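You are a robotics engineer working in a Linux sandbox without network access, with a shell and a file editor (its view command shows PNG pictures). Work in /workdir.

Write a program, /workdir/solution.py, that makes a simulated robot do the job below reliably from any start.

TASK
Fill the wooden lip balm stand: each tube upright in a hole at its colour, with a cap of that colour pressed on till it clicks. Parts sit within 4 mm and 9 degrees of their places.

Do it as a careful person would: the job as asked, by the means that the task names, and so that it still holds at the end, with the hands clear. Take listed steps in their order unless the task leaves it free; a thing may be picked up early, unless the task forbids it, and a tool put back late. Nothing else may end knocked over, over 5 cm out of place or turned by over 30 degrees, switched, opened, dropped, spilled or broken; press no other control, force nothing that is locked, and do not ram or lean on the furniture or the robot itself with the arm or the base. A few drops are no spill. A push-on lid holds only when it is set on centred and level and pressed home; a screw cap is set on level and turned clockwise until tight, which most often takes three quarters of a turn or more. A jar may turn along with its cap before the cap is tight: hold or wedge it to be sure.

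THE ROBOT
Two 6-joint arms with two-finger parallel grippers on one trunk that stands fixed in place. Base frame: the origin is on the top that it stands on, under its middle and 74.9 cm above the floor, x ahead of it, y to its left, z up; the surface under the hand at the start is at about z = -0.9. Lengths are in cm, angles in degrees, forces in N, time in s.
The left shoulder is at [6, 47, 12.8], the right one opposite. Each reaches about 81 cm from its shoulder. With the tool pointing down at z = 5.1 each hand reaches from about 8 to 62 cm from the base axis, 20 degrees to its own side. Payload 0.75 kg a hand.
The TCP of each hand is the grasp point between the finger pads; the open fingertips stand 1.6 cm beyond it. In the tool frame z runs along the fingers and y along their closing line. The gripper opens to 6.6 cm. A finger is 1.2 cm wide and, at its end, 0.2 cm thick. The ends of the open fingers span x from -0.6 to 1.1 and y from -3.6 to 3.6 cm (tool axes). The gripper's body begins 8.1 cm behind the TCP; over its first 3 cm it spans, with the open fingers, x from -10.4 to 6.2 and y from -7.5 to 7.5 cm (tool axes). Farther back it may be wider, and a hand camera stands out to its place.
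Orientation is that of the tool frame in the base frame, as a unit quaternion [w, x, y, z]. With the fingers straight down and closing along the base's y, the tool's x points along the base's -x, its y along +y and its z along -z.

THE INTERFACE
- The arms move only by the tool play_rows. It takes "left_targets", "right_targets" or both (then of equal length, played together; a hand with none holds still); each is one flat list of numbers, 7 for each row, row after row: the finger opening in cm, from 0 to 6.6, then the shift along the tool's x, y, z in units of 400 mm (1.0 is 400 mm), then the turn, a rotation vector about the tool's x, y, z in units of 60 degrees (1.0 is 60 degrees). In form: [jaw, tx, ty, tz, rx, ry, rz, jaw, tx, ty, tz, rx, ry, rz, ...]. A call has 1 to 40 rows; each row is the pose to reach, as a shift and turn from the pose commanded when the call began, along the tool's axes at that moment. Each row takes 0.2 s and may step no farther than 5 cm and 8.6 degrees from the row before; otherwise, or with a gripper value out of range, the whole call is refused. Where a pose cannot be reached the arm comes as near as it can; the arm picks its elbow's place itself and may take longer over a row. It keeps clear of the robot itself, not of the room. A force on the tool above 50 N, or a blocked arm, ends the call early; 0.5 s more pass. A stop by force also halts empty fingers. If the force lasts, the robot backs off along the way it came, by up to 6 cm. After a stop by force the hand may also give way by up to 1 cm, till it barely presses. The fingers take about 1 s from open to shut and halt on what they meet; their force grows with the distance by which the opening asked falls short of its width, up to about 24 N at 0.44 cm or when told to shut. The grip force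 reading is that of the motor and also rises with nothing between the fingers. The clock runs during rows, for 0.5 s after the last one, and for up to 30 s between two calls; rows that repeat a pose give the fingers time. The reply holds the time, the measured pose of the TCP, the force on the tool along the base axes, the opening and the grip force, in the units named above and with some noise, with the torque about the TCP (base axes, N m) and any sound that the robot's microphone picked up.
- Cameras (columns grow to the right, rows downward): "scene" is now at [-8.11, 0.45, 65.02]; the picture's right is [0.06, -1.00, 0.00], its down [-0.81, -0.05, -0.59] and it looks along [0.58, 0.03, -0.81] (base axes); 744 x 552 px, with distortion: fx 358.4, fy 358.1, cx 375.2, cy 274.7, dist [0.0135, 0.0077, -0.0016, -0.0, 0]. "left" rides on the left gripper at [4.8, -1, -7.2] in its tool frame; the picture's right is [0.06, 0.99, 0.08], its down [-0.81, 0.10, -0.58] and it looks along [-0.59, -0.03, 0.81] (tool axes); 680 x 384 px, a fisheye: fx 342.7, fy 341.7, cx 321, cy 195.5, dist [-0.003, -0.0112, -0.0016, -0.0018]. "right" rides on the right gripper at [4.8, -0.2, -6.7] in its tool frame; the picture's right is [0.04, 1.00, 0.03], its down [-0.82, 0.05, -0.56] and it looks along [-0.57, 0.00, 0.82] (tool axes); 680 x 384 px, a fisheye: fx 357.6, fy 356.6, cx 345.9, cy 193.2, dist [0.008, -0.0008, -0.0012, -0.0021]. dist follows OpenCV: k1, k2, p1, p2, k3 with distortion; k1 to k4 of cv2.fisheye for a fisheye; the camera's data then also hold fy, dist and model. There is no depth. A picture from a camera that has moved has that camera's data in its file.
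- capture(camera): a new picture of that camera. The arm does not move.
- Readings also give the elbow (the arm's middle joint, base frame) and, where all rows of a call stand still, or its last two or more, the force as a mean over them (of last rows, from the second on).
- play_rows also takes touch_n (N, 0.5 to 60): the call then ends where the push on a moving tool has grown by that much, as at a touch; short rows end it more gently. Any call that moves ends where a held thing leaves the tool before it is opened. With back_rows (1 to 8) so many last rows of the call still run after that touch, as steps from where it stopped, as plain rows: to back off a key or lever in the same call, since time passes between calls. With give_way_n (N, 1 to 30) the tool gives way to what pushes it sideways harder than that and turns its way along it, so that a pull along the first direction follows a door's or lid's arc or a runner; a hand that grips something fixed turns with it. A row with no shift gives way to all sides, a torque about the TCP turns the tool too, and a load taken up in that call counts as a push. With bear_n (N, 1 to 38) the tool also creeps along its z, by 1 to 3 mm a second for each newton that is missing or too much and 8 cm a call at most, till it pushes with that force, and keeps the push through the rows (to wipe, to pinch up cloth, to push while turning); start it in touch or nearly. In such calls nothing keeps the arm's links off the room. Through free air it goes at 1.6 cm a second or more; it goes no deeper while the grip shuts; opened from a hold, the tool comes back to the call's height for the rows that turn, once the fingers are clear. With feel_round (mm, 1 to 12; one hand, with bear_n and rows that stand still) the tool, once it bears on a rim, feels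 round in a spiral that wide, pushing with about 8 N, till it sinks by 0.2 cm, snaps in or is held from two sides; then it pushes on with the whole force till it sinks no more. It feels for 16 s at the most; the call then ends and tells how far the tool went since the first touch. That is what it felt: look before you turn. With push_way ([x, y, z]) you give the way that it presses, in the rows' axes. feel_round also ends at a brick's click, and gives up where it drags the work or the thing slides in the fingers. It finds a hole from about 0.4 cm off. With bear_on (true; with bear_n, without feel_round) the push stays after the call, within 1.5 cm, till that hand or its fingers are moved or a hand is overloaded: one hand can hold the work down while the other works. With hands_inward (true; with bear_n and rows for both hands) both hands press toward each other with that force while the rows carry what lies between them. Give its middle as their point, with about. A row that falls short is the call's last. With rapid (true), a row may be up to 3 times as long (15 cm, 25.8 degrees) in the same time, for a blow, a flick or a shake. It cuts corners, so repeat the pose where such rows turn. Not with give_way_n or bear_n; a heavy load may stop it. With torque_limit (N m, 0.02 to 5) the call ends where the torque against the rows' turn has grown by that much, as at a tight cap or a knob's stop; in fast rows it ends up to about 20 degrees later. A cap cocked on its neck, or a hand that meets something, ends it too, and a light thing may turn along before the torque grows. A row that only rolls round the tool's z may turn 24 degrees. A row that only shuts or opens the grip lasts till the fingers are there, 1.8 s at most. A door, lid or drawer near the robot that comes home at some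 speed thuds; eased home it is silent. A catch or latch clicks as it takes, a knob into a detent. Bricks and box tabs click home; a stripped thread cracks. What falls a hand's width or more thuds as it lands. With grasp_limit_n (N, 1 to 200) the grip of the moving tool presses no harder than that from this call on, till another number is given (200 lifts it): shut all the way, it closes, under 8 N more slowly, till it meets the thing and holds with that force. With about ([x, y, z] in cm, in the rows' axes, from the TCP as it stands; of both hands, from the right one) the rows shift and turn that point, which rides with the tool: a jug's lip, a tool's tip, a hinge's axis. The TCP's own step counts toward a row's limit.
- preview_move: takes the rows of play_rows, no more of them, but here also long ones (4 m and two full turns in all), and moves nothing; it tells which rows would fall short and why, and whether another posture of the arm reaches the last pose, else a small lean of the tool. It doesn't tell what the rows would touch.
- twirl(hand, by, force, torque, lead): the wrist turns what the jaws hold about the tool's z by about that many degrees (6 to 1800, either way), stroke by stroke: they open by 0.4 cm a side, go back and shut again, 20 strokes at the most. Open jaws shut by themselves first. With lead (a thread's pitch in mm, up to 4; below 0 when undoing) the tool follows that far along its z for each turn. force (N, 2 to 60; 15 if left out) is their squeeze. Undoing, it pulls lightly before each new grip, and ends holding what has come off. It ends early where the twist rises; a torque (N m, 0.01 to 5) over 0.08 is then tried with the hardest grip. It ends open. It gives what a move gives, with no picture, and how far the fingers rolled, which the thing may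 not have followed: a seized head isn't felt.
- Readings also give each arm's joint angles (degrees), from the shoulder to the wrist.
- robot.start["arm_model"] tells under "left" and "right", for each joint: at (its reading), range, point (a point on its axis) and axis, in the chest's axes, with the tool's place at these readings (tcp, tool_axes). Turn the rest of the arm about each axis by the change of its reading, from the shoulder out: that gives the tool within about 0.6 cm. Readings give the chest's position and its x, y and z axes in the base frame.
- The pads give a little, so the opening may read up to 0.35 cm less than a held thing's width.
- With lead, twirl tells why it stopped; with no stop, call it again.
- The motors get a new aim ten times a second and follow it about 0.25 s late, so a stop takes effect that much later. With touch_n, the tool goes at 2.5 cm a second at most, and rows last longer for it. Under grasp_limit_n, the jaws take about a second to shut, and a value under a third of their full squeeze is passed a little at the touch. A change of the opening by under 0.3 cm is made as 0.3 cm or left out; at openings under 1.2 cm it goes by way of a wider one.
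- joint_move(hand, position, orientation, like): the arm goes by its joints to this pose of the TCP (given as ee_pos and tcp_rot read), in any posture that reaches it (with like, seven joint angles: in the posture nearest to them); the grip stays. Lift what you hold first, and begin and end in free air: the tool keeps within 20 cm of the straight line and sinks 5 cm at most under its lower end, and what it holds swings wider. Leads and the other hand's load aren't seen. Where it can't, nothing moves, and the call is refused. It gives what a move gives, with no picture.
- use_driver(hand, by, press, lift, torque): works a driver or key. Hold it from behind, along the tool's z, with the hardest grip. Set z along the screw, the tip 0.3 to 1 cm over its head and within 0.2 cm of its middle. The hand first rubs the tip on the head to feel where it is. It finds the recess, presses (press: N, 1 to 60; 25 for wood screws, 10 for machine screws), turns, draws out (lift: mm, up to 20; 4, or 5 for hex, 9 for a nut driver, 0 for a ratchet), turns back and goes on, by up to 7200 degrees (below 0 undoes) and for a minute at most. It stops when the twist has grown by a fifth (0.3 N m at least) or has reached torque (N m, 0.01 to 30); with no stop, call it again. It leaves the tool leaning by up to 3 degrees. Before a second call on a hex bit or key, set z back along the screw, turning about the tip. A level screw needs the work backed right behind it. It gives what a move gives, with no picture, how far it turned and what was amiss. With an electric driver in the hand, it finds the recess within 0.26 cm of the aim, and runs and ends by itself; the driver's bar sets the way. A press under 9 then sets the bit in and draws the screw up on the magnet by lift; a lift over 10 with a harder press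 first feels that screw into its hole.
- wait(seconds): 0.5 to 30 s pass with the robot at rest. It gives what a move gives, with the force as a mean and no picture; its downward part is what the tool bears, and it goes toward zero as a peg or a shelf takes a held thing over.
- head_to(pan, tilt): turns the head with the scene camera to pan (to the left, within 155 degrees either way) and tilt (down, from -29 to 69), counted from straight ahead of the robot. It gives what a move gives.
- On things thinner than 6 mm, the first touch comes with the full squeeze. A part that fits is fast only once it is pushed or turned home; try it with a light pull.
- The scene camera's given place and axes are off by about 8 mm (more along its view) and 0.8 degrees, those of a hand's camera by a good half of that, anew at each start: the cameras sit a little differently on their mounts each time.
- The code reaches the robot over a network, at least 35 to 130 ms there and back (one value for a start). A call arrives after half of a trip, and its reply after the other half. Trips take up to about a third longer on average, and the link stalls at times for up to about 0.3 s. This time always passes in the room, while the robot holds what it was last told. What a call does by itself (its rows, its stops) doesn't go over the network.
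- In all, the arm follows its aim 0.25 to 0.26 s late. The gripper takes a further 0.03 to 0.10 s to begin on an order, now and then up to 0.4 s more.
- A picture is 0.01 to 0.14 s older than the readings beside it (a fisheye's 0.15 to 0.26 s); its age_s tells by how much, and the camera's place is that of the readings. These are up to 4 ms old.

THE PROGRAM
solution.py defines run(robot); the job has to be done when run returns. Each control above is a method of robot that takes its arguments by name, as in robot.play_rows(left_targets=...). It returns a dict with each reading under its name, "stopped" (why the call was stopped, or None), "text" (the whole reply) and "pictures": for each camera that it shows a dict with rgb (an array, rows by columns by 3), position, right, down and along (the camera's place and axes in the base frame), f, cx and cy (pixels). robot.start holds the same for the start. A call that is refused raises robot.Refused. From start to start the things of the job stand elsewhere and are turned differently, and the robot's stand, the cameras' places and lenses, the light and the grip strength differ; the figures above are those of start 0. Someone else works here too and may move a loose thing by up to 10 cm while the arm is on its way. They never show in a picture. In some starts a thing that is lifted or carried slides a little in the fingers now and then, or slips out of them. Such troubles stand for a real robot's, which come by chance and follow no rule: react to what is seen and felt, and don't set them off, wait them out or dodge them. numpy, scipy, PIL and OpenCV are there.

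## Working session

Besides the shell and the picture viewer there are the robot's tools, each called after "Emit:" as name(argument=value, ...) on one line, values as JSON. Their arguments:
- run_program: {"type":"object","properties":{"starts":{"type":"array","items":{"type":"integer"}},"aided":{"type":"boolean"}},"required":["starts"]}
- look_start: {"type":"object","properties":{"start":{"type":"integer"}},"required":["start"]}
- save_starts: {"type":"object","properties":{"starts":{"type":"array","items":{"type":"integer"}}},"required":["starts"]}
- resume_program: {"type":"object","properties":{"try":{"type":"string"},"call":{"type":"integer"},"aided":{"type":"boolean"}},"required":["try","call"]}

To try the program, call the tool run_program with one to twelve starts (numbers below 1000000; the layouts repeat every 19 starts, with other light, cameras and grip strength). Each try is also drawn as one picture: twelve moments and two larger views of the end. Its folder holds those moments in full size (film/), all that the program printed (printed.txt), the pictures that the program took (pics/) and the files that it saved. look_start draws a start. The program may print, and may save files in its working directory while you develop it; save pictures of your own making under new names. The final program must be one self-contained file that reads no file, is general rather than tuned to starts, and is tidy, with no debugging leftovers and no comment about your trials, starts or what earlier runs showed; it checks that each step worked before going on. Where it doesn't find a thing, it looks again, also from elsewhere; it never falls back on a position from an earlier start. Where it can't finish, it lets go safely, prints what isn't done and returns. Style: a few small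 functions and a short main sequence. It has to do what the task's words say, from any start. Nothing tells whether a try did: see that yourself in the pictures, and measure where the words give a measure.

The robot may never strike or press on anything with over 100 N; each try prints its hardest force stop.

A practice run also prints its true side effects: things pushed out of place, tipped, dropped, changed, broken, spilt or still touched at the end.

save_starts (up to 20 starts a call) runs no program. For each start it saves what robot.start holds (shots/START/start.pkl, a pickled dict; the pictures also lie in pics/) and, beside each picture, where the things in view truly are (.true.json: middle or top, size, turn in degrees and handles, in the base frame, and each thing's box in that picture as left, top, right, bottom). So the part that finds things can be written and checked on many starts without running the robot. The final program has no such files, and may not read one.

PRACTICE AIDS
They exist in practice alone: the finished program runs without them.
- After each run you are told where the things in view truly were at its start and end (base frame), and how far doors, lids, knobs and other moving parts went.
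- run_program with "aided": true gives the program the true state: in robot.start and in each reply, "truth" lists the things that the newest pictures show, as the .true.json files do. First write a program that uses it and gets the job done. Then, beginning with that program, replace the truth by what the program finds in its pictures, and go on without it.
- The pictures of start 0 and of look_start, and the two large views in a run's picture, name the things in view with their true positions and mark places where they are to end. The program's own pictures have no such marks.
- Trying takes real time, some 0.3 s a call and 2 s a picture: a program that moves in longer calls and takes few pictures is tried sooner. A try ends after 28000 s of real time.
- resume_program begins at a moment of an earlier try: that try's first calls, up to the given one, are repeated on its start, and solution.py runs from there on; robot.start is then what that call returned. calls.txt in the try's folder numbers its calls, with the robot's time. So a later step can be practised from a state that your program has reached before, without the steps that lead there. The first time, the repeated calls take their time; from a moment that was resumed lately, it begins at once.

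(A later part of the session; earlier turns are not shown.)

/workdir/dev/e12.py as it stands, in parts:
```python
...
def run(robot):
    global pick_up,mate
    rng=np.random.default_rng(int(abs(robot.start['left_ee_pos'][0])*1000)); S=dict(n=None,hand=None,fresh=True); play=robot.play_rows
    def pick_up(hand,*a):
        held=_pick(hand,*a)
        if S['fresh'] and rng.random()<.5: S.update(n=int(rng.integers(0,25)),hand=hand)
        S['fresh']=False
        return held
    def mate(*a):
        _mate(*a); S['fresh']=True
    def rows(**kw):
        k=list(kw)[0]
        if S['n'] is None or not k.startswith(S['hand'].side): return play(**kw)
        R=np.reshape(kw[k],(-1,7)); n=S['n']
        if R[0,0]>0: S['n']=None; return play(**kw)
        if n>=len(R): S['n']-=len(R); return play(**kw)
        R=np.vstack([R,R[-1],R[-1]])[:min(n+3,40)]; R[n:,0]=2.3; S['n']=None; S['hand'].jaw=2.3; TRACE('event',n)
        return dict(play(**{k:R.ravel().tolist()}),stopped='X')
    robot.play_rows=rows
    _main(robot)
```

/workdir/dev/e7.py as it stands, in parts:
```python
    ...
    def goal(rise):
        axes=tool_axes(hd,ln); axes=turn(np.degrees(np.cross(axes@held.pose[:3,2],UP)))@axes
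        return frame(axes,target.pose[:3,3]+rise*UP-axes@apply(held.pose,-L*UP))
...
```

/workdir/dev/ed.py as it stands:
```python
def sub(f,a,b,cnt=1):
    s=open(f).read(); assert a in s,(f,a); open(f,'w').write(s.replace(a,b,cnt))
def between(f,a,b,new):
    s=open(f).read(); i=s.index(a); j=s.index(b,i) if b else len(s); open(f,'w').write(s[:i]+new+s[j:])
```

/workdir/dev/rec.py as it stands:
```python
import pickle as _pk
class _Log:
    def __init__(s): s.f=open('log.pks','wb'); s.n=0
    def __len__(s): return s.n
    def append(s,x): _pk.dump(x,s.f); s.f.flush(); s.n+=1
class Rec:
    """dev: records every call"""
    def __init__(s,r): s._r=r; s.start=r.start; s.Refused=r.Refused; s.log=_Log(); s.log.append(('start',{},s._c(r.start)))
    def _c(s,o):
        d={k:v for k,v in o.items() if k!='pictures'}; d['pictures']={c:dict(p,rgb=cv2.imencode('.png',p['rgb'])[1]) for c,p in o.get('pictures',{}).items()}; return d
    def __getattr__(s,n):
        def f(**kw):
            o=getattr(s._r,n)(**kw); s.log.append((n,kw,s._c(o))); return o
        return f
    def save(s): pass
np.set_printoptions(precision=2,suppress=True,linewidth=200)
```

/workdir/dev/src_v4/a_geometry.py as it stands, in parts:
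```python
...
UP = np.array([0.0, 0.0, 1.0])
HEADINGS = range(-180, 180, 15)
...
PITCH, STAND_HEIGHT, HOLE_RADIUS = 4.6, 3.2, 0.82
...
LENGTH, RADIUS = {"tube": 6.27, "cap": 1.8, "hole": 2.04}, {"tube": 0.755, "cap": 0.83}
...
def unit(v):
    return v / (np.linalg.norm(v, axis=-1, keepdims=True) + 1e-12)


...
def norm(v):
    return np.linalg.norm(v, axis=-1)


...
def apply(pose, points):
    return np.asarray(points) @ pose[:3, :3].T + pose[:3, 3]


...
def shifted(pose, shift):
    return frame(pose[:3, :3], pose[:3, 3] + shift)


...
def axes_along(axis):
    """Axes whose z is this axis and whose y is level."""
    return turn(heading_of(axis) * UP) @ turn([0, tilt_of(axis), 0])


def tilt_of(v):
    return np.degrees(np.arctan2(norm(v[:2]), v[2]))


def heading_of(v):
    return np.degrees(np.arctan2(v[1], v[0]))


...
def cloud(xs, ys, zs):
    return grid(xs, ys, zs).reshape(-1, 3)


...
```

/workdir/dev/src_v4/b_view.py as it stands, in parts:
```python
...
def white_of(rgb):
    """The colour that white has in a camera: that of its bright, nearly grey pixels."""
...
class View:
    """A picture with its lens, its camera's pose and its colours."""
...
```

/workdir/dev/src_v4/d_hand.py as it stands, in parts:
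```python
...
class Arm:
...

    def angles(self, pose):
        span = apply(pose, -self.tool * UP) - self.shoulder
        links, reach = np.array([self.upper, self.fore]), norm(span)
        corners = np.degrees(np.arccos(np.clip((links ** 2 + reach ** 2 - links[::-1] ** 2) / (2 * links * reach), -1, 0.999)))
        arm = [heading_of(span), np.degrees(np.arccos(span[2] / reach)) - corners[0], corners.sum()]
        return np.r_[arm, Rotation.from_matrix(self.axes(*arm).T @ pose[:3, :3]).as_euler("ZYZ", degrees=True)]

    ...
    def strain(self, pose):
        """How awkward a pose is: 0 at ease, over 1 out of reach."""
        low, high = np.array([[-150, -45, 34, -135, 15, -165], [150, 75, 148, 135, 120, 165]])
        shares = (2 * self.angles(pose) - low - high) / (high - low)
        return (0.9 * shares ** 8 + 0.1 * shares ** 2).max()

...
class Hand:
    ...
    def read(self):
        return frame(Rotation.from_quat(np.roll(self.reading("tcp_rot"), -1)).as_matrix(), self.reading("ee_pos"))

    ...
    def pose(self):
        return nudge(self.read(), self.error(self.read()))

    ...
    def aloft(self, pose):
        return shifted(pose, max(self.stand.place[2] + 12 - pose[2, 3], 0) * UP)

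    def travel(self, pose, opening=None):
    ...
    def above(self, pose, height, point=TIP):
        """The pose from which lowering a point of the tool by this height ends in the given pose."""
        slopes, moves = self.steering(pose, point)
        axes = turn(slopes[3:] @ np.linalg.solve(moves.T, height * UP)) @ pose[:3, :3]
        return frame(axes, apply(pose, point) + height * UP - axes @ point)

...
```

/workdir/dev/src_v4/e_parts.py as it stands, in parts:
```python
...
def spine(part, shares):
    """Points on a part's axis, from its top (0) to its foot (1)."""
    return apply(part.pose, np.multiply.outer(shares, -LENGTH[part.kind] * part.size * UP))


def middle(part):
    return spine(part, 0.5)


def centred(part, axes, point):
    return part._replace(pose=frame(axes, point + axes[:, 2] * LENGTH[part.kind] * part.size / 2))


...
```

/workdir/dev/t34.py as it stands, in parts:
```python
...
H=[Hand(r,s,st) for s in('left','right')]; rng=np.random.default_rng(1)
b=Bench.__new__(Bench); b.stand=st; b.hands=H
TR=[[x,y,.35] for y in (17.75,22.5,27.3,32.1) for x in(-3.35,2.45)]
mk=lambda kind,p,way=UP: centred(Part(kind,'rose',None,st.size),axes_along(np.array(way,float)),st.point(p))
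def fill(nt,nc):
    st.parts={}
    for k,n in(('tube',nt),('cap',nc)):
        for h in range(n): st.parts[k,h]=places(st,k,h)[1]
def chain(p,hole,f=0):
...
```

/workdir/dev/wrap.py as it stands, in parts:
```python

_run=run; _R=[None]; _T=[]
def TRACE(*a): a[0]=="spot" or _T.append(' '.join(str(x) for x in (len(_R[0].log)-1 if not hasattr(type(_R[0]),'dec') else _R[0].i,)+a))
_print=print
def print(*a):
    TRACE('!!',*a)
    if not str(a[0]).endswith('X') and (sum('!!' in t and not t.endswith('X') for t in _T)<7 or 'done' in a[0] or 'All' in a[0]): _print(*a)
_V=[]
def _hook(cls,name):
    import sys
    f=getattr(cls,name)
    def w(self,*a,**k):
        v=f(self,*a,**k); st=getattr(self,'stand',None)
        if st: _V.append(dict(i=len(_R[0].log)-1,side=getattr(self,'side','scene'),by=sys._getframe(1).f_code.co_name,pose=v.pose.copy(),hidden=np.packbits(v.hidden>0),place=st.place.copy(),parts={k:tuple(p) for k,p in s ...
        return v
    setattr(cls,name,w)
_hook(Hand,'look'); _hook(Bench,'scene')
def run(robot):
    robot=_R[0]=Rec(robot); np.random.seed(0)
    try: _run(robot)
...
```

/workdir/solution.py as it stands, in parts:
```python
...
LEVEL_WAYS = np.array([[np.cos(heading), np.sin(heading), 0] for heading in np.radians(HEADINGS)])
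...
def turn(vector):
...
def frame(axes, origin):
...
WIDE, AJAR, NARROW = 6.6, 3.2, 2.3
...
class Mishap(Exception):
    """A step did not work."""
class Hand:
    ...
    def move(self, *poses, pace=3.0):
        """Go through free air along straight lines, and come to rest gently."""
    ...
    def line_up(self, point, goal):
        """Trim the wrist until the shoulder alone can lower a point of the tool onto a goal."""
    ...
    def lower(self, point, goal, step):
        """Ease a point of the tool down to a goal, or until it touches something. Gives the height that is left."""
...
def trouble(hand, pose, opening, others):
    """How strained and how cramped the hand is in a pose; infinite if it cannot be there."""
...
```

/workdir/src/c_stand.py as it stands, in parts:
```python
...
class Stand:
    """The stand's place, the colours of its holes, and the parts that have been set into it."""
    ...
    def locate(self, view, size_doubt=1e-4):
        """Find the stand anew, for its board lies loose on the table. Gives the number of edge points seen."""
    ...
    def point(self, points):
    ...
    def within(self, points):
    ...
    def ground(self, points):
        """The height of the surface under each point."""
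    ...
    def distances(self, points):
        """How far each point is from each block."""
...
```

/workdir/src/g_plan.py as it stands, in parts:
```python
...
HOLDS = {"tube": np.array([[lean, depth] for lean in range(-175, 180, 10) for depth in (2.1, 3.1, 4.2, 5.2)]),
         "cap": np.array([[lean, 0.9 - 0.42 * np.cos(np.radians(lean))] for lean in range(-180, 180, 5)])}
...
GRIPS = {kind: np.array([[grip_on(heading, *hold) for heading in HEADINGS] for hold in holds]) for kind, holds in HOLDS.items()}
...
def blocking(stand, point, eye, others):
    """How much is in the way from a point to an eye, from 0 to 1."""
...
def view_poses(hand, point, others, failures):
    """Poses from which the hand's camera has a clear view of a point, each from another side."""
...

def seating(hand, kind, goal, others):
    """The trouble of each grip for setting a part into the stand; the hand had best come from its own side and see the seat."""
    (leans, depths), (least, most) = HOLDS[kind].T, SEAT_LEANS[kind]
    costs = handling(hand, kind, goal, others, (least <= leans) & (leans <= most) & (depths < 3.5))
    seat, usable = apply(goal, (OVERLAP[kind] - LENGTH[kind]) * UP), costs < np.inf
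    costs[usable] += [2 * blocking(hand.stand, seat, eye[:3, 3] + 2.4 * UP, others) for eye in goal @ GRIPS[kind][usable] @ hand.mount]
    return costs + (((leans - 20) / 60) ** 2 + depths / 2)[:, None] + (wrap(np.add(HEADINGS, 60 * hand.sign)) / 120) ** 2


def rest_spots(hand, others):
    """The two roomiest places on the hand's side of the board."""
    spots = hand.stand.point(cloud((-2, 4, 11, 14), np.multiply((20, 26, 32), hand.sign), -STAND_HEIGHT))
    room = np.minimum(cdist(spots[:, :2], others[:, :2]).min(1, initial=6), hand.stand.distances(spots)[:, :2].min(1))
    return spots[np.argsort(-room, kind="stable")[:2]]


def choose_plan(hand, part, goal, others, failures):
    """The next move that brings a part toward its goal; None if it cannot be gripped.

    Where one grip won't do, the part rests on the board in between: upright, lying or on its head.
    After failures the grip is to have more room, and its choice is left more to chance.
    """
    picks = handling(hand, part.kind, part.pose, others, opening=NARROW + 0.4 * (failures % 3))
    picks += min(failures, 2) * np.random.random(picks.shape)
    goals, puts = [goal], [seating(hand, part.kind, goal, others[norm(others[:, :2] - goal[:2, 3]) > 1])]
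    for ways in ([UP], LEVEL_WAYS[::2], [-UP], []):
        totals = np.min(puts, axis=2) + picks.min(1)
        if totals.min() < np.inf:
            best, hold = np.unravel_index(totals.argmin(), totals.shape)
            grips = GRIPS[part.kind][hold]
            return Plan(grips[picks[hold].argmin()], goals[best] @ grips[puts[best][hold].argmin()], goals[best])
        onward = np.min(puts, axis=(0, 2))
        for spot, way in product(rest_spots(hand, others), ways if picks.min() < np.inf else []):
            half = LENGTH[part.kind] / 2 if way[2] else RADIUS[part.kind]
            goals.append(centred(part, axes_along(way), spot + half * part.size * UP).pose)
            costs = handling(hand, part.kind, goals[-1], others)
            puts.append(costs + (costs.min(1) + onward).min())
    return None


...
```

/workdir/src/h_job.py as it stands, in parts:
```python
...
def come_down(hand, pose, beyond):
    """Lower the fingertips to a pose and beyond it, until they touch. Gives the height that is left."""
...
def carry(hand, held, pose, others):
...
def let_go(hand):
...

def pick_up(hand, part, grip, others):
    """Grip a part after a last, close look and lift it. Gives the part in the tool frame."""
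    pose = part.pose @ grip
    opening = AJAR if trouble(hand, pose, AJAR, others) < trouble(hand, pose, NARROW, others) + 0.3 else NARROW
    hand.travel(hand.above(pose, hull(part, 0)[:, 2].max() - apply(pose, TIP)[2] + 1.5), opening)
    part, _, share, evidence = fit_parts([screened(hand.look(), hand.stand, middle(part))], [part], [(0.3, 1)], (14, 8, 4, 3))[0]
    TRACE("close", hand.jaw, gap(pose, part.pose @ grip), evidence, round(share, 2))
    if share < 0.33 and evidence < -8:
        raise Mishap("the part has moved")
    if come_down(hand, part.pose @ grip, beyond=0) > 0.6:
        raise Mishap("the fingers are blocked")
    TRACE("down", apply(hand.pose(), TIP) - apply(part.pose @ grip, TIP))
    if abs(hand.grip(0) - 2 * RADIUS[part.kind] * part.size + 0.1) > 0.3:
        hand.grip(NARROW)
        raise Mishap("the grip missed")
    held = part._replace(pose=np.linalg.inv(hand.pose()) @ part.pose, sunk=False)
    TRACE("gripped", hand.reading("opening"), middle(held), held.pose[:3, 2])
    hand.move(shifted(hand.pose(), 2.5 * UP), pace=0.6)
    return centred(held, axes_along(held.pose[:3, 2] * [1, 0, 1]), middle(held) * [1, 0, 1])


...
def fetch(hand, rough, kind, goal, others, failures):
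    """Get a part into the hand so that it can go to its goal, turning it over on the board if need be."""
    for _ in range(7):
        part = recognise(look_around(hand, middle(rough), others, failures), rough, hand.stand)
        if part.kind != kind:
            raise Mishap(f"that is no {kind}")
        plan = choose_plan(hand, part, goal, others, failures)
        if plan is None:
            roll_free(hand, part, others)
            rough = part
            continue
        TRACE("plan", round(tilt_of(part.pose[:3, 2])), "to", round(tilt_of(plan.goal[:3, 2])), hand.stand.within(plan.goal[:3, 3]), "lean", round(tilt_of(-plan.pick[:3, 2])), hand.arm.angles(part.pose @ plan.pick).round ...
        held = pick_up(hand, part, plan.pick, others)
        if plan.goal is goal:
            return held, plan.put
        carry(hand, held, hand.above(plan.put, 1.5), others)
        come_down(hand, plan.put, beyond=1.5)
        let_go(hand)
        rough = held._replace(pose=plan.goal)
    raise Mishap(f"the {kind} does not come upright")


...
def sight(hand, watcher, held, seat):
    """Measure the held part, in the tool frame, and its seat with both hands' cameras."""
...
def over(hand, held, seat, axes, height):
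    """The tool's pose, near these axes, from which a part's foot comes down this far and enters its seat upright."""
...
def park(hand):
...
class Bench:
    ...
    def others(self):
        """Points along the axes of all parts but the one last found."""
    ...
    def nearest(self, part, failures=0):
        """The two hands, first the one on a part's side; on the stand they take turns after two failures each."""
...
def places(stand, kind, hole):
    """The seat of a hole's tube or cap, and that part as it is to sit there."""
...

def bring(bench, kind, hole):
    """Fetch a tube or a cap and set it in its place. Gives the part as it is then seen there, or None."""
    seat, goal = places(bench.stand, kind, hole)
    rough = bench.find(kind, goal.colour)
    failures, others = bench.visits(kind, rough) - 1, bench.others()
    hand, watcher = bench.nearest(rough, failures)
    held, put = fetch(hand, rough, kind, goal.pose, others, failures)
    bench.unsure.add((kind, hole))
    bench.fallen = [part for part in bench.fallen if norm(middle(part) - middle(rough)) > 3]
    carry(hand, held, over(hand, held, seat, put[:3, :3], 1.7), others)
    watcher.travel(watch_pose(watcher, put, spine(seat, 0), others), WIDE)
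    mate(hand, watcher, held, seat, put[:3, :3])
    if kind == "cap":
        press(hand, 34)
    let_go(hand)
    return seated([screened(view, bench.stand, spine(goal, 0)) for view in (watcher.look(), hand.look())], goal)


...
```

```bash
cd /workdir && sleep 3; cat > dev/t41.py <<'EOF'
__name__='x'
exec(open('/workdir/dev/t34.py').read())
def go(p,hole):
    hand=b.nearest(p,0)[0]; others=b.others(); seat,goal=places(st,p.kind,hole); plan=choose_plan(hand,p,goal.pose,others,0)
    if plan is None: return 'NONE'
    o=others[norm(others[:,:2]-goal.pose[:2,3])>1]; T=plan.put
    return f"h{heading_of(T[:3,2]):.0f} l{tilt_of(-T[:3,2]):.0f} s{hand.arm.strain(T):.1f} b{blocking(st,spine(seat,0),(T@hand.mount)[:3,3]+2.4*UP,o):.1f}"
for place in ([31.7,-5.3,3.5,-3.5,1],[33.2,-.6,3.5,6.6,.99],[31,-5.2,3.5,6.2,.96],[35,-6,3.5,-7,1.04],[35,-6,3.5,7,1.04],[35,5,3.5,-7,1.04],[27,4,3.5,0,1]):
    st.place=np.array(place); out=[]; print(place)
    for h in range(8):
        fill(h,0); b.loose=[mk('tube',q) for k,q in enumerate(TR) if k>h]; out.append(go(mk('tube',TR[h]),h))
    print('  ',*out,sep='|'); out=[]
    for h in range(8):
        fill(8,h); b.loose=[]; out.append(go(mk('cap',[3,-25,-2.3]),h))
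    print('  ',*out,sep='|')
st.place=np.array([30,-2,3.5,0,1]); fill(8,5); b.loose=[]
for x,y in((17.5,-41.4),(16,-30),(14,-38),(20,-47),(12,-34),(22,-42),(10,-20),(9,-5)):
    q=st.within([x,y,0]); p=mk('cap',[q[0],q[1],st.ground(np.array([x,y,0]))-3.5+.9]); print(x,y,len(view_poses(H[1],middle(p),b.others(),0)),chain(p,5))
EOF
python3 dev/t41.py
```

```text
289 [33.19 -0.62  3.5   6.59  0.99]
[31.7, -5.3, 3.5, -3.5, 1]
  |h-60 l15 s0.0 b0.0|h-75 l15 s0.0 b0.0|h-75 l15 s0.0 b0.0|h-75 l25 s0.0 b0.0|h-75 l25 s0.0 b0.0|h-75 l25 s0.1 b0.0|h-30 l45 s0.1 b0.0|h-75 l35 s0.1 b0.1
  |h60 l20 s0.0 b0.0|h60 l20 s0.0 b0.0|h60 l15 s0.0 b0.0|h60 l15 s0.0 b0.0|h60 l15 s0.0 b0.0|h60 l15 s0.0 b0.0|h60 l15 s0.0 b0.0|h60 l15 s0.0 b0.0
[33.2, -0.6, 3.5, 6.6, 0.99]
  |h-60 l15 s0.0 b0.0|h-75 l15 s0.0 b0.0|h-60 l15 s0.0 b0.0|h-75 l15 s0.0 b0.0|h-60 l25 s0.0 b0.0|h-60 l25 s0.0 b0.0|h-60 l25 s0.0 b0.0|h-60 l25 s0.1 b0.0
  |h60 l25 s0.0 b0.0|h75 l30 s0.0 b0.0|h60 l20 s0.0 b0.0|h60 l25 s0.0 b0.0|h60 l15 s0.0 b0.0|h60 l15 s0.0 b0.0|h60 l15 s0.0 b0.0|h60 l15 s0.0 b0.0
[31, -5.2, 3.5, 6.2, 0.96]
  |h-60 l15 s0.0 b0.0|h-75 l15 s0.0 b0.0|h-60 l15 s0.0 b0.0|h-60 l25 s0.0 b0.0|h-60 l25 s0.0 b0.0|h-60 l25 s0.1 b0.0|h-75 l35 s0.0 b0.3|h-75 l35 s0.1 b0.3
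  |h60 l15 s0.0 b0.0|h60 l20 s0.0 b0.0|h60 l15 s0.0 b0.0|h60 l15 s0.0 b0.0|h60 l15 s0.0 b0.0|h60 l15 s0.0 b0.0|h60 l15 s0.0 b0.0|h60 l15 s0.0 b0.0
[35, -6, 3.5, -7, 1.04]
  |h-60 l15 s0.0 b0.0|h-75 l25 s0.0 b0.0|h-75 l25 s0.0 b0.0|h-75 l25 s0.0 b0.0|h-30 l35 s0.0 b0.0|h-75 l35 s0.1 b0.0|h-30 l45 s0.1 b0.0|NONE
  |h60 l20 s0.0 b0.0|h60 l25 s0.0 b0.0|h60 l15 s0.0 b0.0|h60 l20 s0.0 b0.0|h60 l15 s0.0 b0.0|h60 l15 s0.0 b0.0|h60 l15 s0.0 b0.0|h60 l15 s0.0 b0.0
[35, -6, 3.5, 7, 1.04]
  |h-60 l15 s0.0 b0.0|h-75 l25 s0.0 b0.0|h-60 l25 s0.0 b0.0|h-60 l25 s0.0 b0.0|h-60 l25 s0.1 b0.0|h-60 l35 s0.0 b0.0|h-30 l45 s0.2 b0.0|NONE
  |h60 l20 s0.0 b0.0|h60 l25 s0.0 b0.0|h60 l15 s0.0 b0.0|h60 l20 s0.0 b0.0|h60 l15 s0.0 b0.0|h60 l15 s0.0 b0.0|h60 l15 s0.0 b0.0|h60 l15 s0.0 b0.0
[35, 5, 3.5, -7, 1.04]
  |h-60 l15 s0.0 b0.0|h-75 l15 s0.0 b0.0|h-75 l15 s0.0 b0.0|h-75 l15 s0.0 b0.0|h-75 l15 s0.0 b0.0|h-75 l25 s0.0 b0.0|h-75 l25 s0.0 b0.0|h-75 l25 s0.0 b0.0
  |h60 l40 s0.1 b0.0|h60 l40 s0.1 b0.0|h60 l30 s0.0 b0.0|h60 l35 s0.0 b0.0|h60 l25 s0.0 b0.0|h60 l25 s0.0 b0.0|h60 l15 s0.0 b0.0|h60 l20 s0.0 b0.0
[27, 4, 3.5, 0, 1]
  |h-60 l15 s0.0 b0.0|h-75 l15 s0.0 b0.0|h-60 l15 s0.0 b0.0|h-75 l15 s0.0 b0.0|h-60 l15 s0.0 b0.0|h-75 l15 s0.0 b0.0|h-60 l15 s0.0 b0.0|h-75 l15 s0.0 b0.0
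  |h60 l30 s0.0 b0.0|h75 l35 s0.0 b0.0|h60 l25 s0.0 b0.0|h75 l25 s0.0 b0.0|h60 l15 s0.0 b0.0|h60 l20 s0.0 b0.0|h60 l15 s0.0 b0.0|h60 l15 s0.0 b0.0
17.5 -41.4 3 [-35 r0 c0.6>-35 c0.1 0 2s] [15 r0 c0.1>15 c0.0 seat 1s]
16 -30 3 [15 r0 c0.5>15 c0.0 seat 1s]
14 -38 3 [-35 r0 c0.7>-35 c0.1 0 1s] [15 r0 c0.1>15 c0.0 seat 1s]
20 -47 3 [-35 r0 c0.2>-35 c0.1 0 2s] [15 r0 c0.1>15 c0.0 seat 1s]
12 -34 3 [-35 r0 c0.2>-35 c0.1 0 2s] [15 r0 c0.1>15 c0.0 seat 1s]
22 -42 3 [40 r0 c1.8>40 c0.1 seat 0s]
10 -20 3 [15 r0 c0.1>15 c0.0 seat 1s]
9 -5 3 [40 r0 c0.2>40 c0.1 seat 0s]
```

```bash
cd /workdir
cat > dev/t42.py <<'EOF'
__name__='x'
exec(open('/workdir/dev/t34.py').read())
for kind,hand,hole,sg in(('tube',H[0],7,-1),('cap',H[1],1,1)):
    print(kind)
    for x in (31,33,35,37):
        out=[]
        for y in (3,5,7,9):
            for a in (-7,7):
                st.place=np.array([x,sg*y,3.5,a,1.04]); fill(*((hole,0) if kind=='tube' else (8,hole))); b.loose=[]; o=b.others(); goal=places(st,kind,hole)[1].pose; o=o[norm(o[:,:2]-goal[:2,3])>1]
                c=seating(hand,kind,goal,o); i,j=np.unravel_index(c.argmin(),c.shape); T=goal@GRIPS[kind][i,j]
                out.append(f"{y}/{a}:"+(f"l{HOLDS[kind][i,0]:.0f}h{HEADINGS[j]}c{c.min():.1f}e{hand.arm.angles(T)[2]:.0f},{hand.arm.angles(hand.aloft(T))[2]:.0f}" if c.min()<np.inf else '--'))
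        print(x,*out)
import os
for s in range(8):
    p=pickle.load(open(f'shots/{s}/start.pkl','rb'))['pictures']['scene']; v=View(p,white_of(p['rgb'])); t=Stand(v); t.locate(v,.04); print(t.place)
EOF
python3 dev/t42.py
```

```text
289 [33.19 -0.62  3.5   6.59  0.99]
tube
31 3/-7:l35h-75c1.8e59,49 3/7:l35h-60c1.7e59,49 5/-7:l35h-75c2.0e52,41 5/7:l35h-60c2.0e52,41 7/-7:-- 7/7:-- 9/-7:-- 9/7:--
33 3/-7:l35h-75c1.8e56,45 3/7:l35h-60c1.8e56,45 5/-7:l35h-75c2.4e48,36 5/7:l35h-60c2.4e48,36 7/-7:-- 7/7:-- 9/-7:-- 9/7:--
35 3/-7:l35h-75c2.1e52,40 3/7:l35h-60c2.0e52,41 5/-7:-- 5/7:-- 7/-7:-- 7/7:-- 9/-7:-- 9/7:--
37 3/-7:l35h-75c2.6e47,35 3/7:l35h-60c2.5e47,35 5/-7:-- 5/7:-- 7/-7:-- 7/7:-- 9/-7:-- 9/7:--
cap
31 3/-7:l35h60c0.5e58,49 3/7:l35h75c0.5e58,50 5/-7:l40h60c0.5e58,50 5/7:l40h75c0.5e58,50 7/-7:l40h60c0.8e50,42 7/7:l40h75c0.8e51,42 9/-7:-- 9/7:--
33 3/-7:l40h60c0.5e61,54 3/7:l40h75c0.5e61,54 5/-7:l40h60c0.6e54,47 5/7:l40h75c0.6e54,46 7/-7:l40h60c1.0e46,38 7/7:l40h60c1.0e47,39 9/-7:-- 9/7:--
35 3/-7:l40h60c0.5e58,50 3/7:l40h75c0.6e57,50 5/-7:l40h60c0.8e50,42 5/7:l40h60c0.8e52,44 7/-7:-- 7/7:-- 9/-7:-- 9/7:--
37 3/-7:l40h60c0.6e54,46 3/7:l40h60c0.6e55,47 5/-7:l40h60c1.1e46,37 5/7:l40h60c1.0e48,39 7/-7:-- 7/7:-- 9/-7:-- 9/7:--
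[33.19 -0.62  3.5   6.59  0.99]
[32.53 -4.9   3.5  -2.72  1.01]
[31.01 -5.16  3.5   7.02  0.99]
[31.67  2.48  3.5  -1.58  1.  ]
[30.49 -4.15  3.5   0.8   1.02]
[31.13  0.32  3.5  -4.6   1.02]
[27.4  -2.67  3.5   3.42  1.08]
[34.12 -3.19  3.5   3.05  1.06]
```

```bash
cd /workdir && cat > /tmp/p6.py <<'EOF'
exec(open('dev/ed.py').read())
g='src/g_plan.py'; h='src/h_job.py'; d='src/d_hand.py'
sub(d,'''        return shifted(pose, max(self.stand.place[2] + 12 - pose[2, 3], 0) * UP)
''','''        """The pose raised clear of everything, and drawn in as far as the arm's reach requires."""
        pose = shifted(pose, max(self.stand.place[2] + 12 - pose[2, 3], 0) * UP)
        span = self.arm.span(pose)
        return shifted(pose, -max(norm(span) - 0.94 * (self.arm.upper + self.arm.fore), 0) * unit(span * [1, 1, 0]))
''')
sub(d,'''    def angles(self, pose):
        span = apply(pose, -self.tool * UP) - self.shoulder
''','''    def span(self, pose):
        """The way from the shoulder to the wrist."""
        return apply(pose, -self.tool * UP) - self.shoulder

    def angles(self, pose):
        span = self.span(pose)
''')
sub(g,'''def seating(hand, kind, goal, others):''','''def seating(hand, kind, goal, others):''')
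sub(g,'''SEAT_LEANS[kind]
''','''SEAT_LEANS[kind]
    others = others[norm(others[:, :2] - goal[:2, 3]) > 1]
''')
sub(g,'[seating(hand, part.kind, goal, others[norm(others[:, :2] - goal[:2, 3]) > 1])]','[seating(hand, part.kind, goal, others)]')
between(g,'def rest_spots','def choose_plan','''def rest_spots(hand, others, lanes=(20, 26, 32)):
    """The two roomiest places on the board, in some lanes that lie so far to the hand's side."""
    spots = hand.stand.point(cloud((-2, 4, 11, 14), np.multiply(lanes, hand.sign), -STAND_HEIGHT))
    room = np.minimum(cdist(spots[:, :2], others[:, :2]).min(1, initial=6), hand.stand.distances(spots)[:, :2].min(1))
    return spots[np.argsort(-room, kind="stable")[:2]]


def resting(part, way, spot):
    """The part as it rests on a spot with its axis pointing this way."""
    half = LENGTH[part.kind] / 2 if way[2] else RADIUS[part.kind]
    return centred(part._replace(sunk=False), axes_along(way), spot + half * part.size * UP)


''')
sub(g,'''            half = LENGTH[part.kind] / 2 if way[2] else RADIUS[part.kind]
            goals.append(centred(part, axes_along(way), spot + half * part.size * UP).pose)
''','''            goals.append(resting(part, way, spot).pose)
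''')
sub(h,'''        carry(hand, held, hand.above(plan.put, 1.5), others)
        come_down(hand, plan.put, beyond=1.5)
        let_go(hand)
''','''        put_down(hand, held, plan.put, others)
''')
sub(h,'def pick_up(','''def put_down(hand, held, pose, others):
    carry(hand, held, hand.above(pose, 1.5), others)
    come_down(hand, pose, beyond=1.5)
    let_go(hand)


def pick_up(''')
sub(h,'''    held, put = fetch(hand, rough, kind, goal.pose''','''    if seating(hand, kind, goal.pose, others).min() == np.inf:
        rough = pass_over(hand, rough, kind, others, failures)
        hand, watcher = watcher, hand
    held, put = fetch(hand, rough, kind, goal.pose''')
sub(h,'def bring(','''def pass_over(hand, rough, kind, others, failures):
    """Stand a part in the middle of the board, for the other hand to take."""
    part = resting(rough._replace(kind=kind), UP, rest_spots(hand, others, lanes=(0, 4, -4))[0])
    put_down(hand, *fetch(hand, rough, kind, part.pose, others, failures), others)
    park(hand)
    return part


def bring(''')
EOF
python3 /tmp/p6.py && python3 dev/t42.py | head -11 && cat > dev/t43.py <<'EOF'
__name__='x'
exec(open('/workdir/dev/t34.py').read())
for place in ([37,-9,3.5,-7,1.04],[35,-9,3.5,7,1.04],[31,-11,3.5,0,1.04],[38,-6,3.5,0,1.04]):
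    st.place=np.array(place); fill(7,0); b.loose=[]; o=b.others(); out=[]
    for q in ([11,0],[11,6],[9,8],[-8.3,0],[-8.3,5]):
        p=resting(mk('tube',TR[0]),UP,st.point([*q,-3.2])); out.append(f"{q}: {seating(H[0],'tube',p.pose,o).min():.1f} v{len(view_poses(H[1],middle(p),o,0))} {choose_plan(H[1],p,places(st,'tube',7)[1].pose,o,0) is not None}")
    print(place,*out,sep=' | ')
EOF
python3 dev/t43.py
```

```text
289 [33.19 -0.62  3.5   6.59  0.99]
tube
31 3/-7:l25h-75c1.7e44,39 3/7:l25h-60c1.7e44,39 5/-7:l35h-75c2.0e52,41 5/7:l35h-60c2.0e52,41 7/-7:l35h-75c2.1e44,39 7/7:l35h-60c2.1e44,39 9/-7:-- 9/7:--
33 3/-7:l25h-75c1.7e40,39 3/7:l25h-60c1.7e39,39 5/-7:l35h-75c2.1e48,40 5/7:l35h-60c2.1e48,40 7/-7:l35h-75c2.1e39,39 7/7:l35h-60c2.1e39,39 9/-7:-- 9/7:--
35 3/-7:l35h-75c2.1e52,40 3/7:l35h-60c2.0e52,41 5/-7:l35h-75c2.1e44,39 5/7:l35h-60c2.1e44,39 7/-7:-- 7/7:-- 9/-7:-- 9/7:--
37 3/-7:l35h-75c2.1e47,40 3/7:l35h-60c2.1e47,40 5/-7:l35h-75c2.2e38,39 5/7:l35h-60c2.2e38,39 7/-7:-- 7/7:-- 9/-7:-- 9/7:--
cap
31 3/-7:l35h60c0.5e58,49 3/7:l35h75c0.5e58,50 5/-7:l40h60c0.5e58,50 5/7:l40h75c0.5e58,50 7/-7:l40h60c0.8e50,42 7/7:l40h75c0.8e51,42 9/-7:l40h60c0.9e42,40 9/7:l40h75c0.9e42,40
33 3/-7:l40h60c0.5e61,54 3/7:l40h75c0.5e61,54 5/-7:l40h60c0.6e54,47 5/7:l40h75c0.6e54,46 7/-7:l40h60c0.9e46,40 7/7:l40h75c0.9e47,40 9/-7:l40h60c1.1e37,39 9/7:l40h60c1.1e38,39
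35 3/-7:l40h60c0.5e58,50 3/7:l40h75c0.6e57,50 5/-7:l40h60c0.8e50,42 5/7:l40h60c0.8e52,44 7/-7:l40h60c0.9e42,40 7/7:l40h75c0.9e42,40 9/-7:-- 9/7:--
37 3/-7:l40h60c0.6e54,46 3/7:l40h60c0.6e55,47 5/-7:l40h60c0.9e46,40 5/7:l40h75c0.9e45,40 7/-7:l40h60c1.1e37,39 7/7:l40h60c1.0e39,39 9/-7:-- 9/7:--
289 [33.19 -0.62  3.5   6.59  0.99]
[37, -9, 3.5, -7, 1.04] | [11, 0]: 2.1 v3 True | [11, 6]: 1.4 v3 True | [9, 8]: 1.3 v3 True | [-8.3, 0]: 1.2 v3 True | [-8.3, 5]: 1.1 v3 True
[35, -9, 3.5, 7, 1.04] | [11, 0]: 1.4 v3 True | [11, 6]: 1.2 v3 True | [9, 8]: 1.2 v3 True | [-8.3, 0]: 1.2 v3 True | [-8.3, 5]: 1.1 v3 True
[31, -11, 3.5, 0, 1.04] | [11, 0]: 1.7 v3 True | [11, 6]: 1.2 v3 True | [9, 8]: 1.2 v3 True | [-8.3, 0]: 1.2 v3 True | [-8.3, 5]: 1.1 v3 True
[38, -6, 3.5, 0, 1.04] | [11, 0]: 1.7 v3 True | [11, 6]: 1.3 v3 True | [9, 8]: 1.2 v3 True | [-8.3, 0]: 1.1 v3 True | [-8.3, 5]: 1.1 v3 True
```

```bash
cd /workdir && python3 - <<'EOF'
exec(open('dev/ed.py').read())
sub('src/h_job.py','lanes=(0, 4, -4)','lanes=(6, 1, 11)')
EOF
cat > dev/e14.py <<'EOF'

# dev harness: forced hand-overs, caps near the arm's base, parts let go on the rim of their seat
_main=run; _mate=mate; _seating=seating; _bring=bring; _fetch=fetch
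def run(robot):
    global mate,seating,bring,fetch
    rng=np.random.default_rng(int(abs(robot.start['left_ee_pos'][0])*1000)); S=dict(key=None,done=set())
    def bring(bench,kind,hole):
        S['key']=(kind,hole); return _bring(bench,kind,hole)
    def seating(hand,kind,goal,others):
        c=_seating(hand,kind,goal,others)
        return c+np.inf if (*S['key'],hand.side) in (('tube',4,'left'),('cap',2,'right')) and abs(hand.stand.within(goal[:3,3])[0])<5 else c
    def first(keys):
        if S['key'] in keys and S['key'] not in S['done']: S['done'].add(S['key']); return True
    def fetch(hand,rough,kind,goal,others,failures):
        held,put=_fetch(hand,rough,kind,goal,others,failures)
        if first([('cap',6),('cap',7)]):
            a=rng.uniform(10,70)
            for r in np.arange(12.5,25,.5):
                p=hand.arm.shoulder+r*turn(a*UP)[:,0]; p[2]=hand.stand.ground(p)+.9
                P=[frame(A,p-A@middle(held)) for A in turn(np.outer(HEADINGS,UP))@hand.pose()[:3,:3]]; c=[trouble(hand,q,AJAR,others) for q in P]
                if min(c)<np.inf: TRACE('event',r,p); put_down(hand,held,P[np.argmin(c)],others); raise Mishap('X')
        return held,put
    def mate(hand,watcher,held,seat,axes):
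        if first([('cap',0),('cap',3),('cap',4),('cap',5),('tube',1),('tube',2),('tube',5)]):
            held,seat=sight(hand,watcher,held,seat); hand.move(over(hand,held,seat,axes,1.3),pace=.6); o=rng.uniform(.15,.4)*LEVEL_WAYS[rng.integers(24)]
            hand.lower(spine(held,1),spine(seat,0)+.5*UP+o,.5); hand.line_up(spine(held,1),spine(seat,0)+o); hand.lower(spine(held,1),spine(seat,0)+.1*UP+o,.25); TRACE('event',norm(o).round(2)); let_go(hand); raise Mishap('X')
        _mate(hand,watcher,held,seat,axes)
    _main(robot)
EOF
cat src/*.py dev/e14.py dev/rec.py dev/wrap.py > solution.py; python3 -c "import solution"
```

```text
(no output)
```

Emit:
run_program(starts=[115,116,117,119,120,121], aided=true)

```text
start 115: the program ran to its end; ended at 3423 s after 1786 calls; force stops 0; side effects: none; picture: runs/017_start115/film.png
truly, at the start (base frame, cm): rose balm tube middle [30.6, 27.5, 3.6], turned -160.0 degrees; rose balm tube middle [36.3, 27.2, 3.6], turned -43.0 degrees; violet balm tube middle [36.0, 22.4, 3.6], turned -123.0 degrees; violet balm tube middle [30.3, 22.8, 3.6], turned -73.0 degrees; lime balm tube middle [35.8, 17.6, 3.6], turned -49.0 degrees; lime balm tube middle [35.5, 12.9, 3.6], turned 114.0 degrees; mango balm tube middle [30.0, 18.0, 3.6], turned -75.0 degrees; mango balm tube middle [29.7, 13.2, 3.6], turned 20.0 degrees; balm cap middle [31.1, -33.8, 1.0], turned -19.0 degrees; balm cap middle [31.7, -37.0, 1.0], turned -120.0 degrees; balm cap middle [28.0, -27.2, 1.0], turned 36.0 degrees; balm cap middle [25.0, -36.6, 1.0], turned 137.0 degrees; balm cap middle [25.1, -16.3, 1.0], turned 120.0 degrees; balm cap middle [35.1, -25.5, 1.0], turned 163.0 degrees; balm cap middle [24.7, -23.3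, 1.0], turned -66.0 degrees; balm cap middle [37.9, -20.5, 1.0], turned 118.0 degrees
truly, at the end (base frame, cm): rose balm tube middle [34.7, 1.8, 4.4], turned -135.0 degrees; rose balm tube middle [30.1, 2.1, 4.4], turned -24.0 degrees; violet balm tube middle [-3.9, -9.7, 0.0], turned -164.0 degrees; violet balm tube middle [29.8, -2.5, 4.4], turned -35.0 degrees; lime balm tube middle [34.1, -7.3, 4.4], turned 68.0 degrees; lime balm tube middle [29.5, -7.1, 4.4], turned 67.0 degrees; mango balm tube middle [33.9, -11.9, 4.4], turned -49.0 degrees; mango balm tube middle [29.3, -11.6, 4.4], turned -2.0 degrees; balm cap middle [30.1, 2.1, 7.1], turned -48.0 degrees; balm cap middle [34.7, 1.8, 7.1], turned -146.0 degrees; balm cap middle [28.0, -27.2, 1.0], turned 36.0 degrees; balm cap middle [29.8, -2.5, 7.1], turned 133.0 degrees; balm cap middle [29.5, -7.1, 7.1], turned 135.0 degrees; balm cap middle [34.1, -7.3, 7.1], turned 123.0 degrees; balm cap middle [29.3, -11.6, 7.1], turned -112.0 degrees; balm cap middle [33.9, -11.9, 7.1], turned -132.0 degrees
tube 4: that is no tube
tube 4: that is no tube
tube 4: that is no tube
tube 4: that is no tube
tube 4: that is no tube
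tube 4: that is no tube
Not done: tube 4, cap 4

start 116: the program ran to its end; ended at 2662 s after 1544 calls; force stops 0; side effects: none; picture: runs/017_start116/film.png
truly, at the start (base frame, cm): mango balm tube middle [30.5, 18.0, 3.7], turned -10.0 degrees; mango balm tube middle [30.0, 22.6, 3.7], turned -178.0 degrees; lime balm tube middle [24.0, 26.6, 3.7], turned 83.0 degrees; lime balm tube middle [29.5, 27.2, 3.7], turned 71.0 degrees; rose balm tube middle [31.0, 13.4, 3.7], turned -49.0 degrees; rose balm tube middle [25.5, 12.8, 3.7], turned 143.0 degrees; violet balm tube middle [25.0, 17.4, 3.7], turned -149.0 degrees; violet balm tube middle [24.5, 22.0, 3.7], turned -113.0 degrees; balm cap middle [31.9, -32.7, 1.2], turned -67.0 degrees; balm cap middle [35.2, -40.4, 1.2], turned -122.0 degrees; balm cap middle [29.6, -23.5, 1.2], turned 134.0 degrees; balm cap middle [39.0, -13.6, 1.2], turned -89.0 degrees; balm cap middle [24.0, -15.0, 1.2], turned -48.0 degrees; balm cap middle [33.9, -26.9, 1.2], turned -142.0 degrees; balm cap middle [24.8, -40.5, 1.2], turned 141.0 degrees; balm cap middle [36.9, -22.6, 1.2], turned 103.0 degrees
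truly, at the end (base frame, cm): mango balm tube middle [32.0, 3.0, 4.5], turned 15.0 degrees; mango balm tube middle [27.7, 2.5, 4.5], turned -137.0 degrees; lime balm tube middle [32.5, -1.4, 4.5], turned 134.0 degrees; lime balm tube middle [28.1, -1.8, 4.5], turned -20.0 degrees; rose balm tube middle [33.1, -5.7, 4.5], turned -1.0 degrees; rose balm tube middle [28.7, -6.3, 4.5], turned 135.0 degrees; violet balm tube middle [29.2, -10.6, 4.5], turned 163.0 degrees; violet balm tube middle [33.7, -10.1, 4.5], turned -54.0 degrees; balm cap middle [32.0, 3.0, 7.1], turned 156.0 degrees; balm cap middle [27.7, 2.5, 7.1], turned -139.0 degrees; balm cap middle [28.1, -1.8, 7.1], turned -121.0 degrees; balm cap middle [32.5, -1.4, 7.1], turned 140.0 degrees; balm cap middle [28.7, -6.3, 7.1], turned -25.0 degrees; balm cap middle [33.1, -5.7, 7.1], turned 99.0 degrees; balm cap middle [29.2, -10.6, 7.1], turned 44.0 degrees; balm cap middle [33.7, -10.1, 7.1], turned 165.0 degrees
All eight tubes are in the stand and capped.

start 117: the program ran to its end; ended at 4339 s after 2290 calls; force stops 0; side effects: lb cap1 on the floor; picture: runs/017_start117/film.png
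truly, at the start (base frame, cm): rose balm tube middle [34.5, 31.1, 3.9], turned 121.0 degrees; rose balm tube middle [28.7, 26.4, 3.9], turned -56.0 degrees; violet balm tube middle [28.8, 36.1, 3.9], turned -78.0 degrees; violet balm tube middle [28.6, 21.6, 3.9], turned 34.0 degrees; lime balm tube middle [34.4, 21.5, 3.9], turned 33.0 degrees; lime balm tube middle [34.6, 36.0, 3.9], turned 12.0 degrees; mango balm tube middle [34.4, 26.3, 3.9], turned -172.0 degrees; mango balm tube middle [28.7, 31.2, 3.9], turned -91.0 degrees; balm cap middle [22.8, -11.7, 1.3], turned -125.0 degrees; balm cap middle [31.1, -25.1, 1.3], turned -102.0 degrees; balm cap middle [22.2, -20.9, 1.3], turned -53.0 degrees; balm cap middle [20.9, -17.7, 1.3], turned -174.0 degrees; balm cap middle [31.2, -28.2, 1.3], turned -170.0 degrees; balm cap middle [34.0, -19.3, 1.3], turned 141.0 degrees; balm cap middle [22.6, -34.2, 1.3], turned 144.0 degrees; balm cap middle [38.7, -13.9, 1.3], turned 50.0 degrees
truly, at the end (base frame, cm): rose balm tube middle [29.9, 11.9, 4.7], turned 143.0 degrees; rose balm tube middle [34.5, 11.8, 4.7], turned -46.0 degrees; violet balm tube middle [29.7, 7.2, 4.7], turned -153.0 degrees; violet balm tube middle [34.4, 7.1, 4.7], turned -49.0 degrees; lime balm tube middle [29.7, 2.6, 4.7], turned 45.0 degrees; lime balm tube middle [34.3, 2.5, 4.7], turned 26.0 degrees; mango balm tube middle [34.3, -2.1, 4.7], turned 96.0 degrees; mango balm tube middle [29.7, -2.0, 4.7], turned -53.0 degrees; balm cap middle [34.5, 11.8, 7.4], turned -154.0 degrees; balm cap middle [29.9, 11.9, 7.4], turned -93.0 degrees; balm cap middle [29.7, 7.2, 7.4], turned -119.0 degrees; balm cap middle [34.4, 7.1, 7.4], turned -65.0 degrees; balm cap middle [29.7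, 2.6, 7.4], turned -91.0 degrees; balm cap middle [29.7, -2.0, 7.4], turned 67.0 degrees; balm cap middle [7.2, -28.1, 0.4], turned 123.0 degrees; lip balm work board middle [37.3, 4.7, 0.8], turned -91.0 degrees
cap 6: no loose lime cap is in sight
cap 6: no loose lime cap is in sight
cap 6: no loose lime cap is in sight
cap 6: no loose lime cap is in sight
cap 6: no loose lime cap is in sight
cap 8: the part has moved
Not done: cap 6, cap 8

start 119: the program ran to its end; ended at 3272 s after 1838 calls; force stops 0; side effects: none; picture: runs/017_start119/film.png
truly, at the start (base frame, cm): rose balm tube middle [36.4, 23.1, 4.2], turned 157.0 degrees; rose balm tube middle [30.9, 28.5, 4.2], turned 134.0 degrees; violet balm tube middle [36.0, 18.2, 4.2], turned 34.0 degrees; violet balm tube middle [30.5, 23.6, 4.2], turned -128.0 degrees; lime balm tube middle [36.8, 28.0, 4.2], turned 94.0 degrees; lime balm tube middle [37.2, 32.9, 4.2], turned 175.0 degrees; mango balm tube middle [31.3, 33.4, 4.2], turned -12.0 degrees; mango balm tube middle [30.1, 18.6, 4.2], turned -153.0 degrees; balm cap middle [21.6, -11.3, 1.5], turned -66.0 degrees; balm cap middle [33.5, -23.3, 1.5], turned -147.0 degrees; balm cap middle [25.2, -29.3, 1.5], turned -79.0 degrees; balm cap middle [28.3, -37.9, 1.5], turned -68.0 degrees; balm cap middle [31.0, -25.2, 1.5], turned 92.0 degrees; balm cap middle [17.0, -21.9, 0.6], turned 131.0 degrees; balm cap middle [16.0, -30.4, 0.6], turned 149.0 degrees; balm cap middle [32.6, -18.0, 1.5], turned -93.0 degrees
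truly, at the end (base frame, cm): rose balm tube middle [30.6, 7.4, 5.0], turned 177.0 degrees; rose balm tube middle [35.2, 7.0, 5.0], turned 140.0 degrees; violet balm tube middle [30.1, 2.6, 5.0], turned 58.0 degrees; violet balm tube middle [34.7, 2.1, 5.0], turned -108.0 degrees; lime balm tube middle [34.3, -2.5, 5.0], turned 33.0 degrees; lime balm tube middle [29.6, -2.2, 5.0], turned 148.0 degrees; mango balm tube middle [33.8, -7.2, 5.0], turned -6.0 degrees; mango balm tube middle [29.1, -6.8, 5.0], turned 130.0 degrees; balm cap middle [30.6, 7.4, 7.9], turned -20.0 degrees; balm cap middle [3.5, 4.6, 0.6], turned 16.0 degrees; balm cap middle [34.7, 2.1, 7.9], turned -70.0 degrees; balm cap middle [30.1, 2.6, 7.9], turned -113.0 degrees; balm cap middle [29.6, -2.2, 7.9], turned 157.0 degrees; balm cap middle [34.3, -2.5, 7.9], turned -161.0 degrees; balm cap middle [33.8, -7.2, 7.9], turned 148.0 degrees; balm cap middle [29.1, -6.8, 7.9], turned 130.0 degrees
cap 2: no loose rose cap is in sight
cap 2: no loose rose cap is in sight
cap 2: no loose rose cap is in sight
cap 2: no loose rose cap is in sight
cap 2: no loose rose cap is in sight
cap 2: no loose rose cap is in sight
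Not done: cap 2

start 120: the program ran to its end; ended at 3663 s after 1908 calls; force stops 0; side effects: none; picture: runs/017_start120/film.png
truly, at the start (base frame, cm): mango balm tube middle [21.8, 26.0, 4.4], turned -107.0 degrees; mango balm tube middle [21.5, 31.0, 4.4], turned 96.0 degrees; rose balm tube middle [27.8, 26.3, 4.4], turned -74.0 degrees; rose balm tube middle [27.5, 31.3, 4.4], turned 7.0 degrees; violet balm tube middle [22.1, 21.0, 4.4], turned 140.0 degrees; violet balm tube middle [28.3, 16.4, 4.4], turned 2.0 degrees; lime balm tube middle [22.4, 16.0, 4.4], turned -152.0 degrees; lime balm tube middle [28.1, 21.4, 4.4], turned 18.0 degrees; balm cap middle [21.1, -17.8, 1.7], turned -31.0 degrees; balm cap middle [22.2, -30.7, 1.7], turned 174.0 degrees; balm cap middle [26.4, -25.0, 1.7], turned -177.0 degrees; balm cap middle [33.9, -20.4, 1.7], turned -125.0 degrees; balm cap middle [29.9, -15.8, 1.7], turned 150.0 degrees; balm cap middle [30.3, -35.0, 1.7], turned 176.0 degrees; balm cap middle [29.3, -31.0, 1.7], turned 40.0 degrees; balm cap middle [29.4, -22.3, 1.7], turned -71.0 degrees
truly, at the end (base frame, cm): mango balm tube middle [30.5, 5.2, 5.2], turned -62.0 degrees; mango balm tube middle [25.7, 5.1, 5.2], turned 174.0 degrees; rose balm tube middle [30.5, 0.3, 5.2], turned -62.0 degrees; rose balm tube middle [25.9, 0.2, 5.2], turned 43.0 degrees; violet balm tube middle [30.8, -4.4, 5.2], turned 2.0 degrees; violet balm tube middle [25.9, -4.6, 5.2], turned 39.0 degrees; lime balm tube middle [30.8, -9.2, 5.2], turned 141.0 degrees; lime balm tube middle [26.1, -9.3, 5.2], turned 39.0 degrees; balm cap middle [25.7, 5.1, 8.1], turned -51.0 degrees; balm cap middle [30.5, 5.2, 8.1], turned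 101.0 degrees; balm cap middle [25.9, 0.2, 8.1], turned -71.0 degrees; balm cap middle [49.6, 10.8, 1.6], turned -149.0 degrees; balm cap middle [30.8, -4.4, 8.1], turned -79.0 degrees; balm cap middle [25.9, -4.6, 8.1], turned 136.0 degrees; balm cap middle [26.1, -9.3, 8.1], turned 127.0 degrees; balm cap middle [30.8, -9.2, 8.1], turned 137.0 degrees
tube 2: the tube or its seat cannot be made out
tube 3: the part is gone
tube 3: the part is gone
tube 4: the part is gone
tube 4: the part is gone
tube 4: the part is gone
Not done: cap 4

start 121: the program ran to its end; ended at 2525 s after 1539 calls; force stops 0; side effects: none; picture: runs/017_start121/film.png
truly, at the start (base frame, cm): mango balm tube middle [28.5, 15.0, 3.9], turned -13.0 degrees; mango balm tube middle [34.5, 15.3, 3.9], turned 177.0 degrees; lime balm tube middle [28.0, 25.0, 3.9], turned 71.0 degrees; lime balm tube middle [27.8, 29.9, 3.9], turned -152.0 degrees; rose balm tube middle [33.8, 30.2, 3.9], turned -133.0 degrees; rose balm tube middle [28.3, 20.0, 3.9], turned 159.0 degrees; violet balm tube middle [34.3, 20.3, 3.9], turned 164.0 degrees; violet balm tube middle [34.0, 25.3, 3.9], turned 107.0 degrees; balm cap middle [36.3, -20.1, 1.2], turned -127.0 degrees; balm cap middle [25.0, -30.2, 1.2], turned -60.0 degrees; balm cap middle [35.4, -29.9, 1.2], turned -126.0 degrees; balm cap middle [32.0, -40.9, 1.2], turned -66.0 degrees; balm cap middle [37.3, -24.2, 1.2], turned -31.0 degrees; balm cap middle [32.4, -32.3, 1.2], turned 108.0 degrees; balm cap middle [28.1, -25.3, 1.2], turned -14.0 degrees; balm cap middle [30.1, -19.0, 1.2], turned -81.0 degrees
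truly, at the end (base frame, cm): mango balm tube middle [35.0, 3.8, 4.7], turned 11.0 degrees; mango balm tube middle [30.4, 3.5, 4.7], turned -158.0 degrees; lime balm tube middle [35.3, -1.0, 4.7], turned 101.0 degrees; lime balm tube middle [30.6, -1.2, 4.7], turned -115.0 degrees; rose balm tube middle [30.8, -6.0, 4.7], turned -112.0 degrees; rose balm tube middle [35.6, -5.8, 4.7], turned -168.0 degrees; violet balm tube middle [35.8, -10.5, 4.7], turned 97.0 degrees; violet balm tube middle [31.0, -10.8, 4.7], turned 133.0 degrees; balm cap middle [30.4, 3.5, 7.6], turned -135.0 degrees; balm cap middle [35.0, 3.8, 7.6], turned -97.0 degrees; balm cap middle [30.6, -1.2, 7.6], turned -59.0 degrees; balm cap middle [35.3, -1.0, 7.6], turned 33.0 degrees; balm cap middle [30.8, -6.0, 7.6], turned -52.0 degrees; balm cap middle [35.6, -5.8, 7.6], turned 1.0 degrees; balm cap middle [35.8, -10.5, 7.6], turned 73.0 degrees; balm cap middle [31.0, -10.8, 7.6], turned -31.0 degrees
cap 3: the part is gone
cap 6: the fingers are blocked
cap 7: the arm falls short
All eight tubes are in the stand and capped.
```

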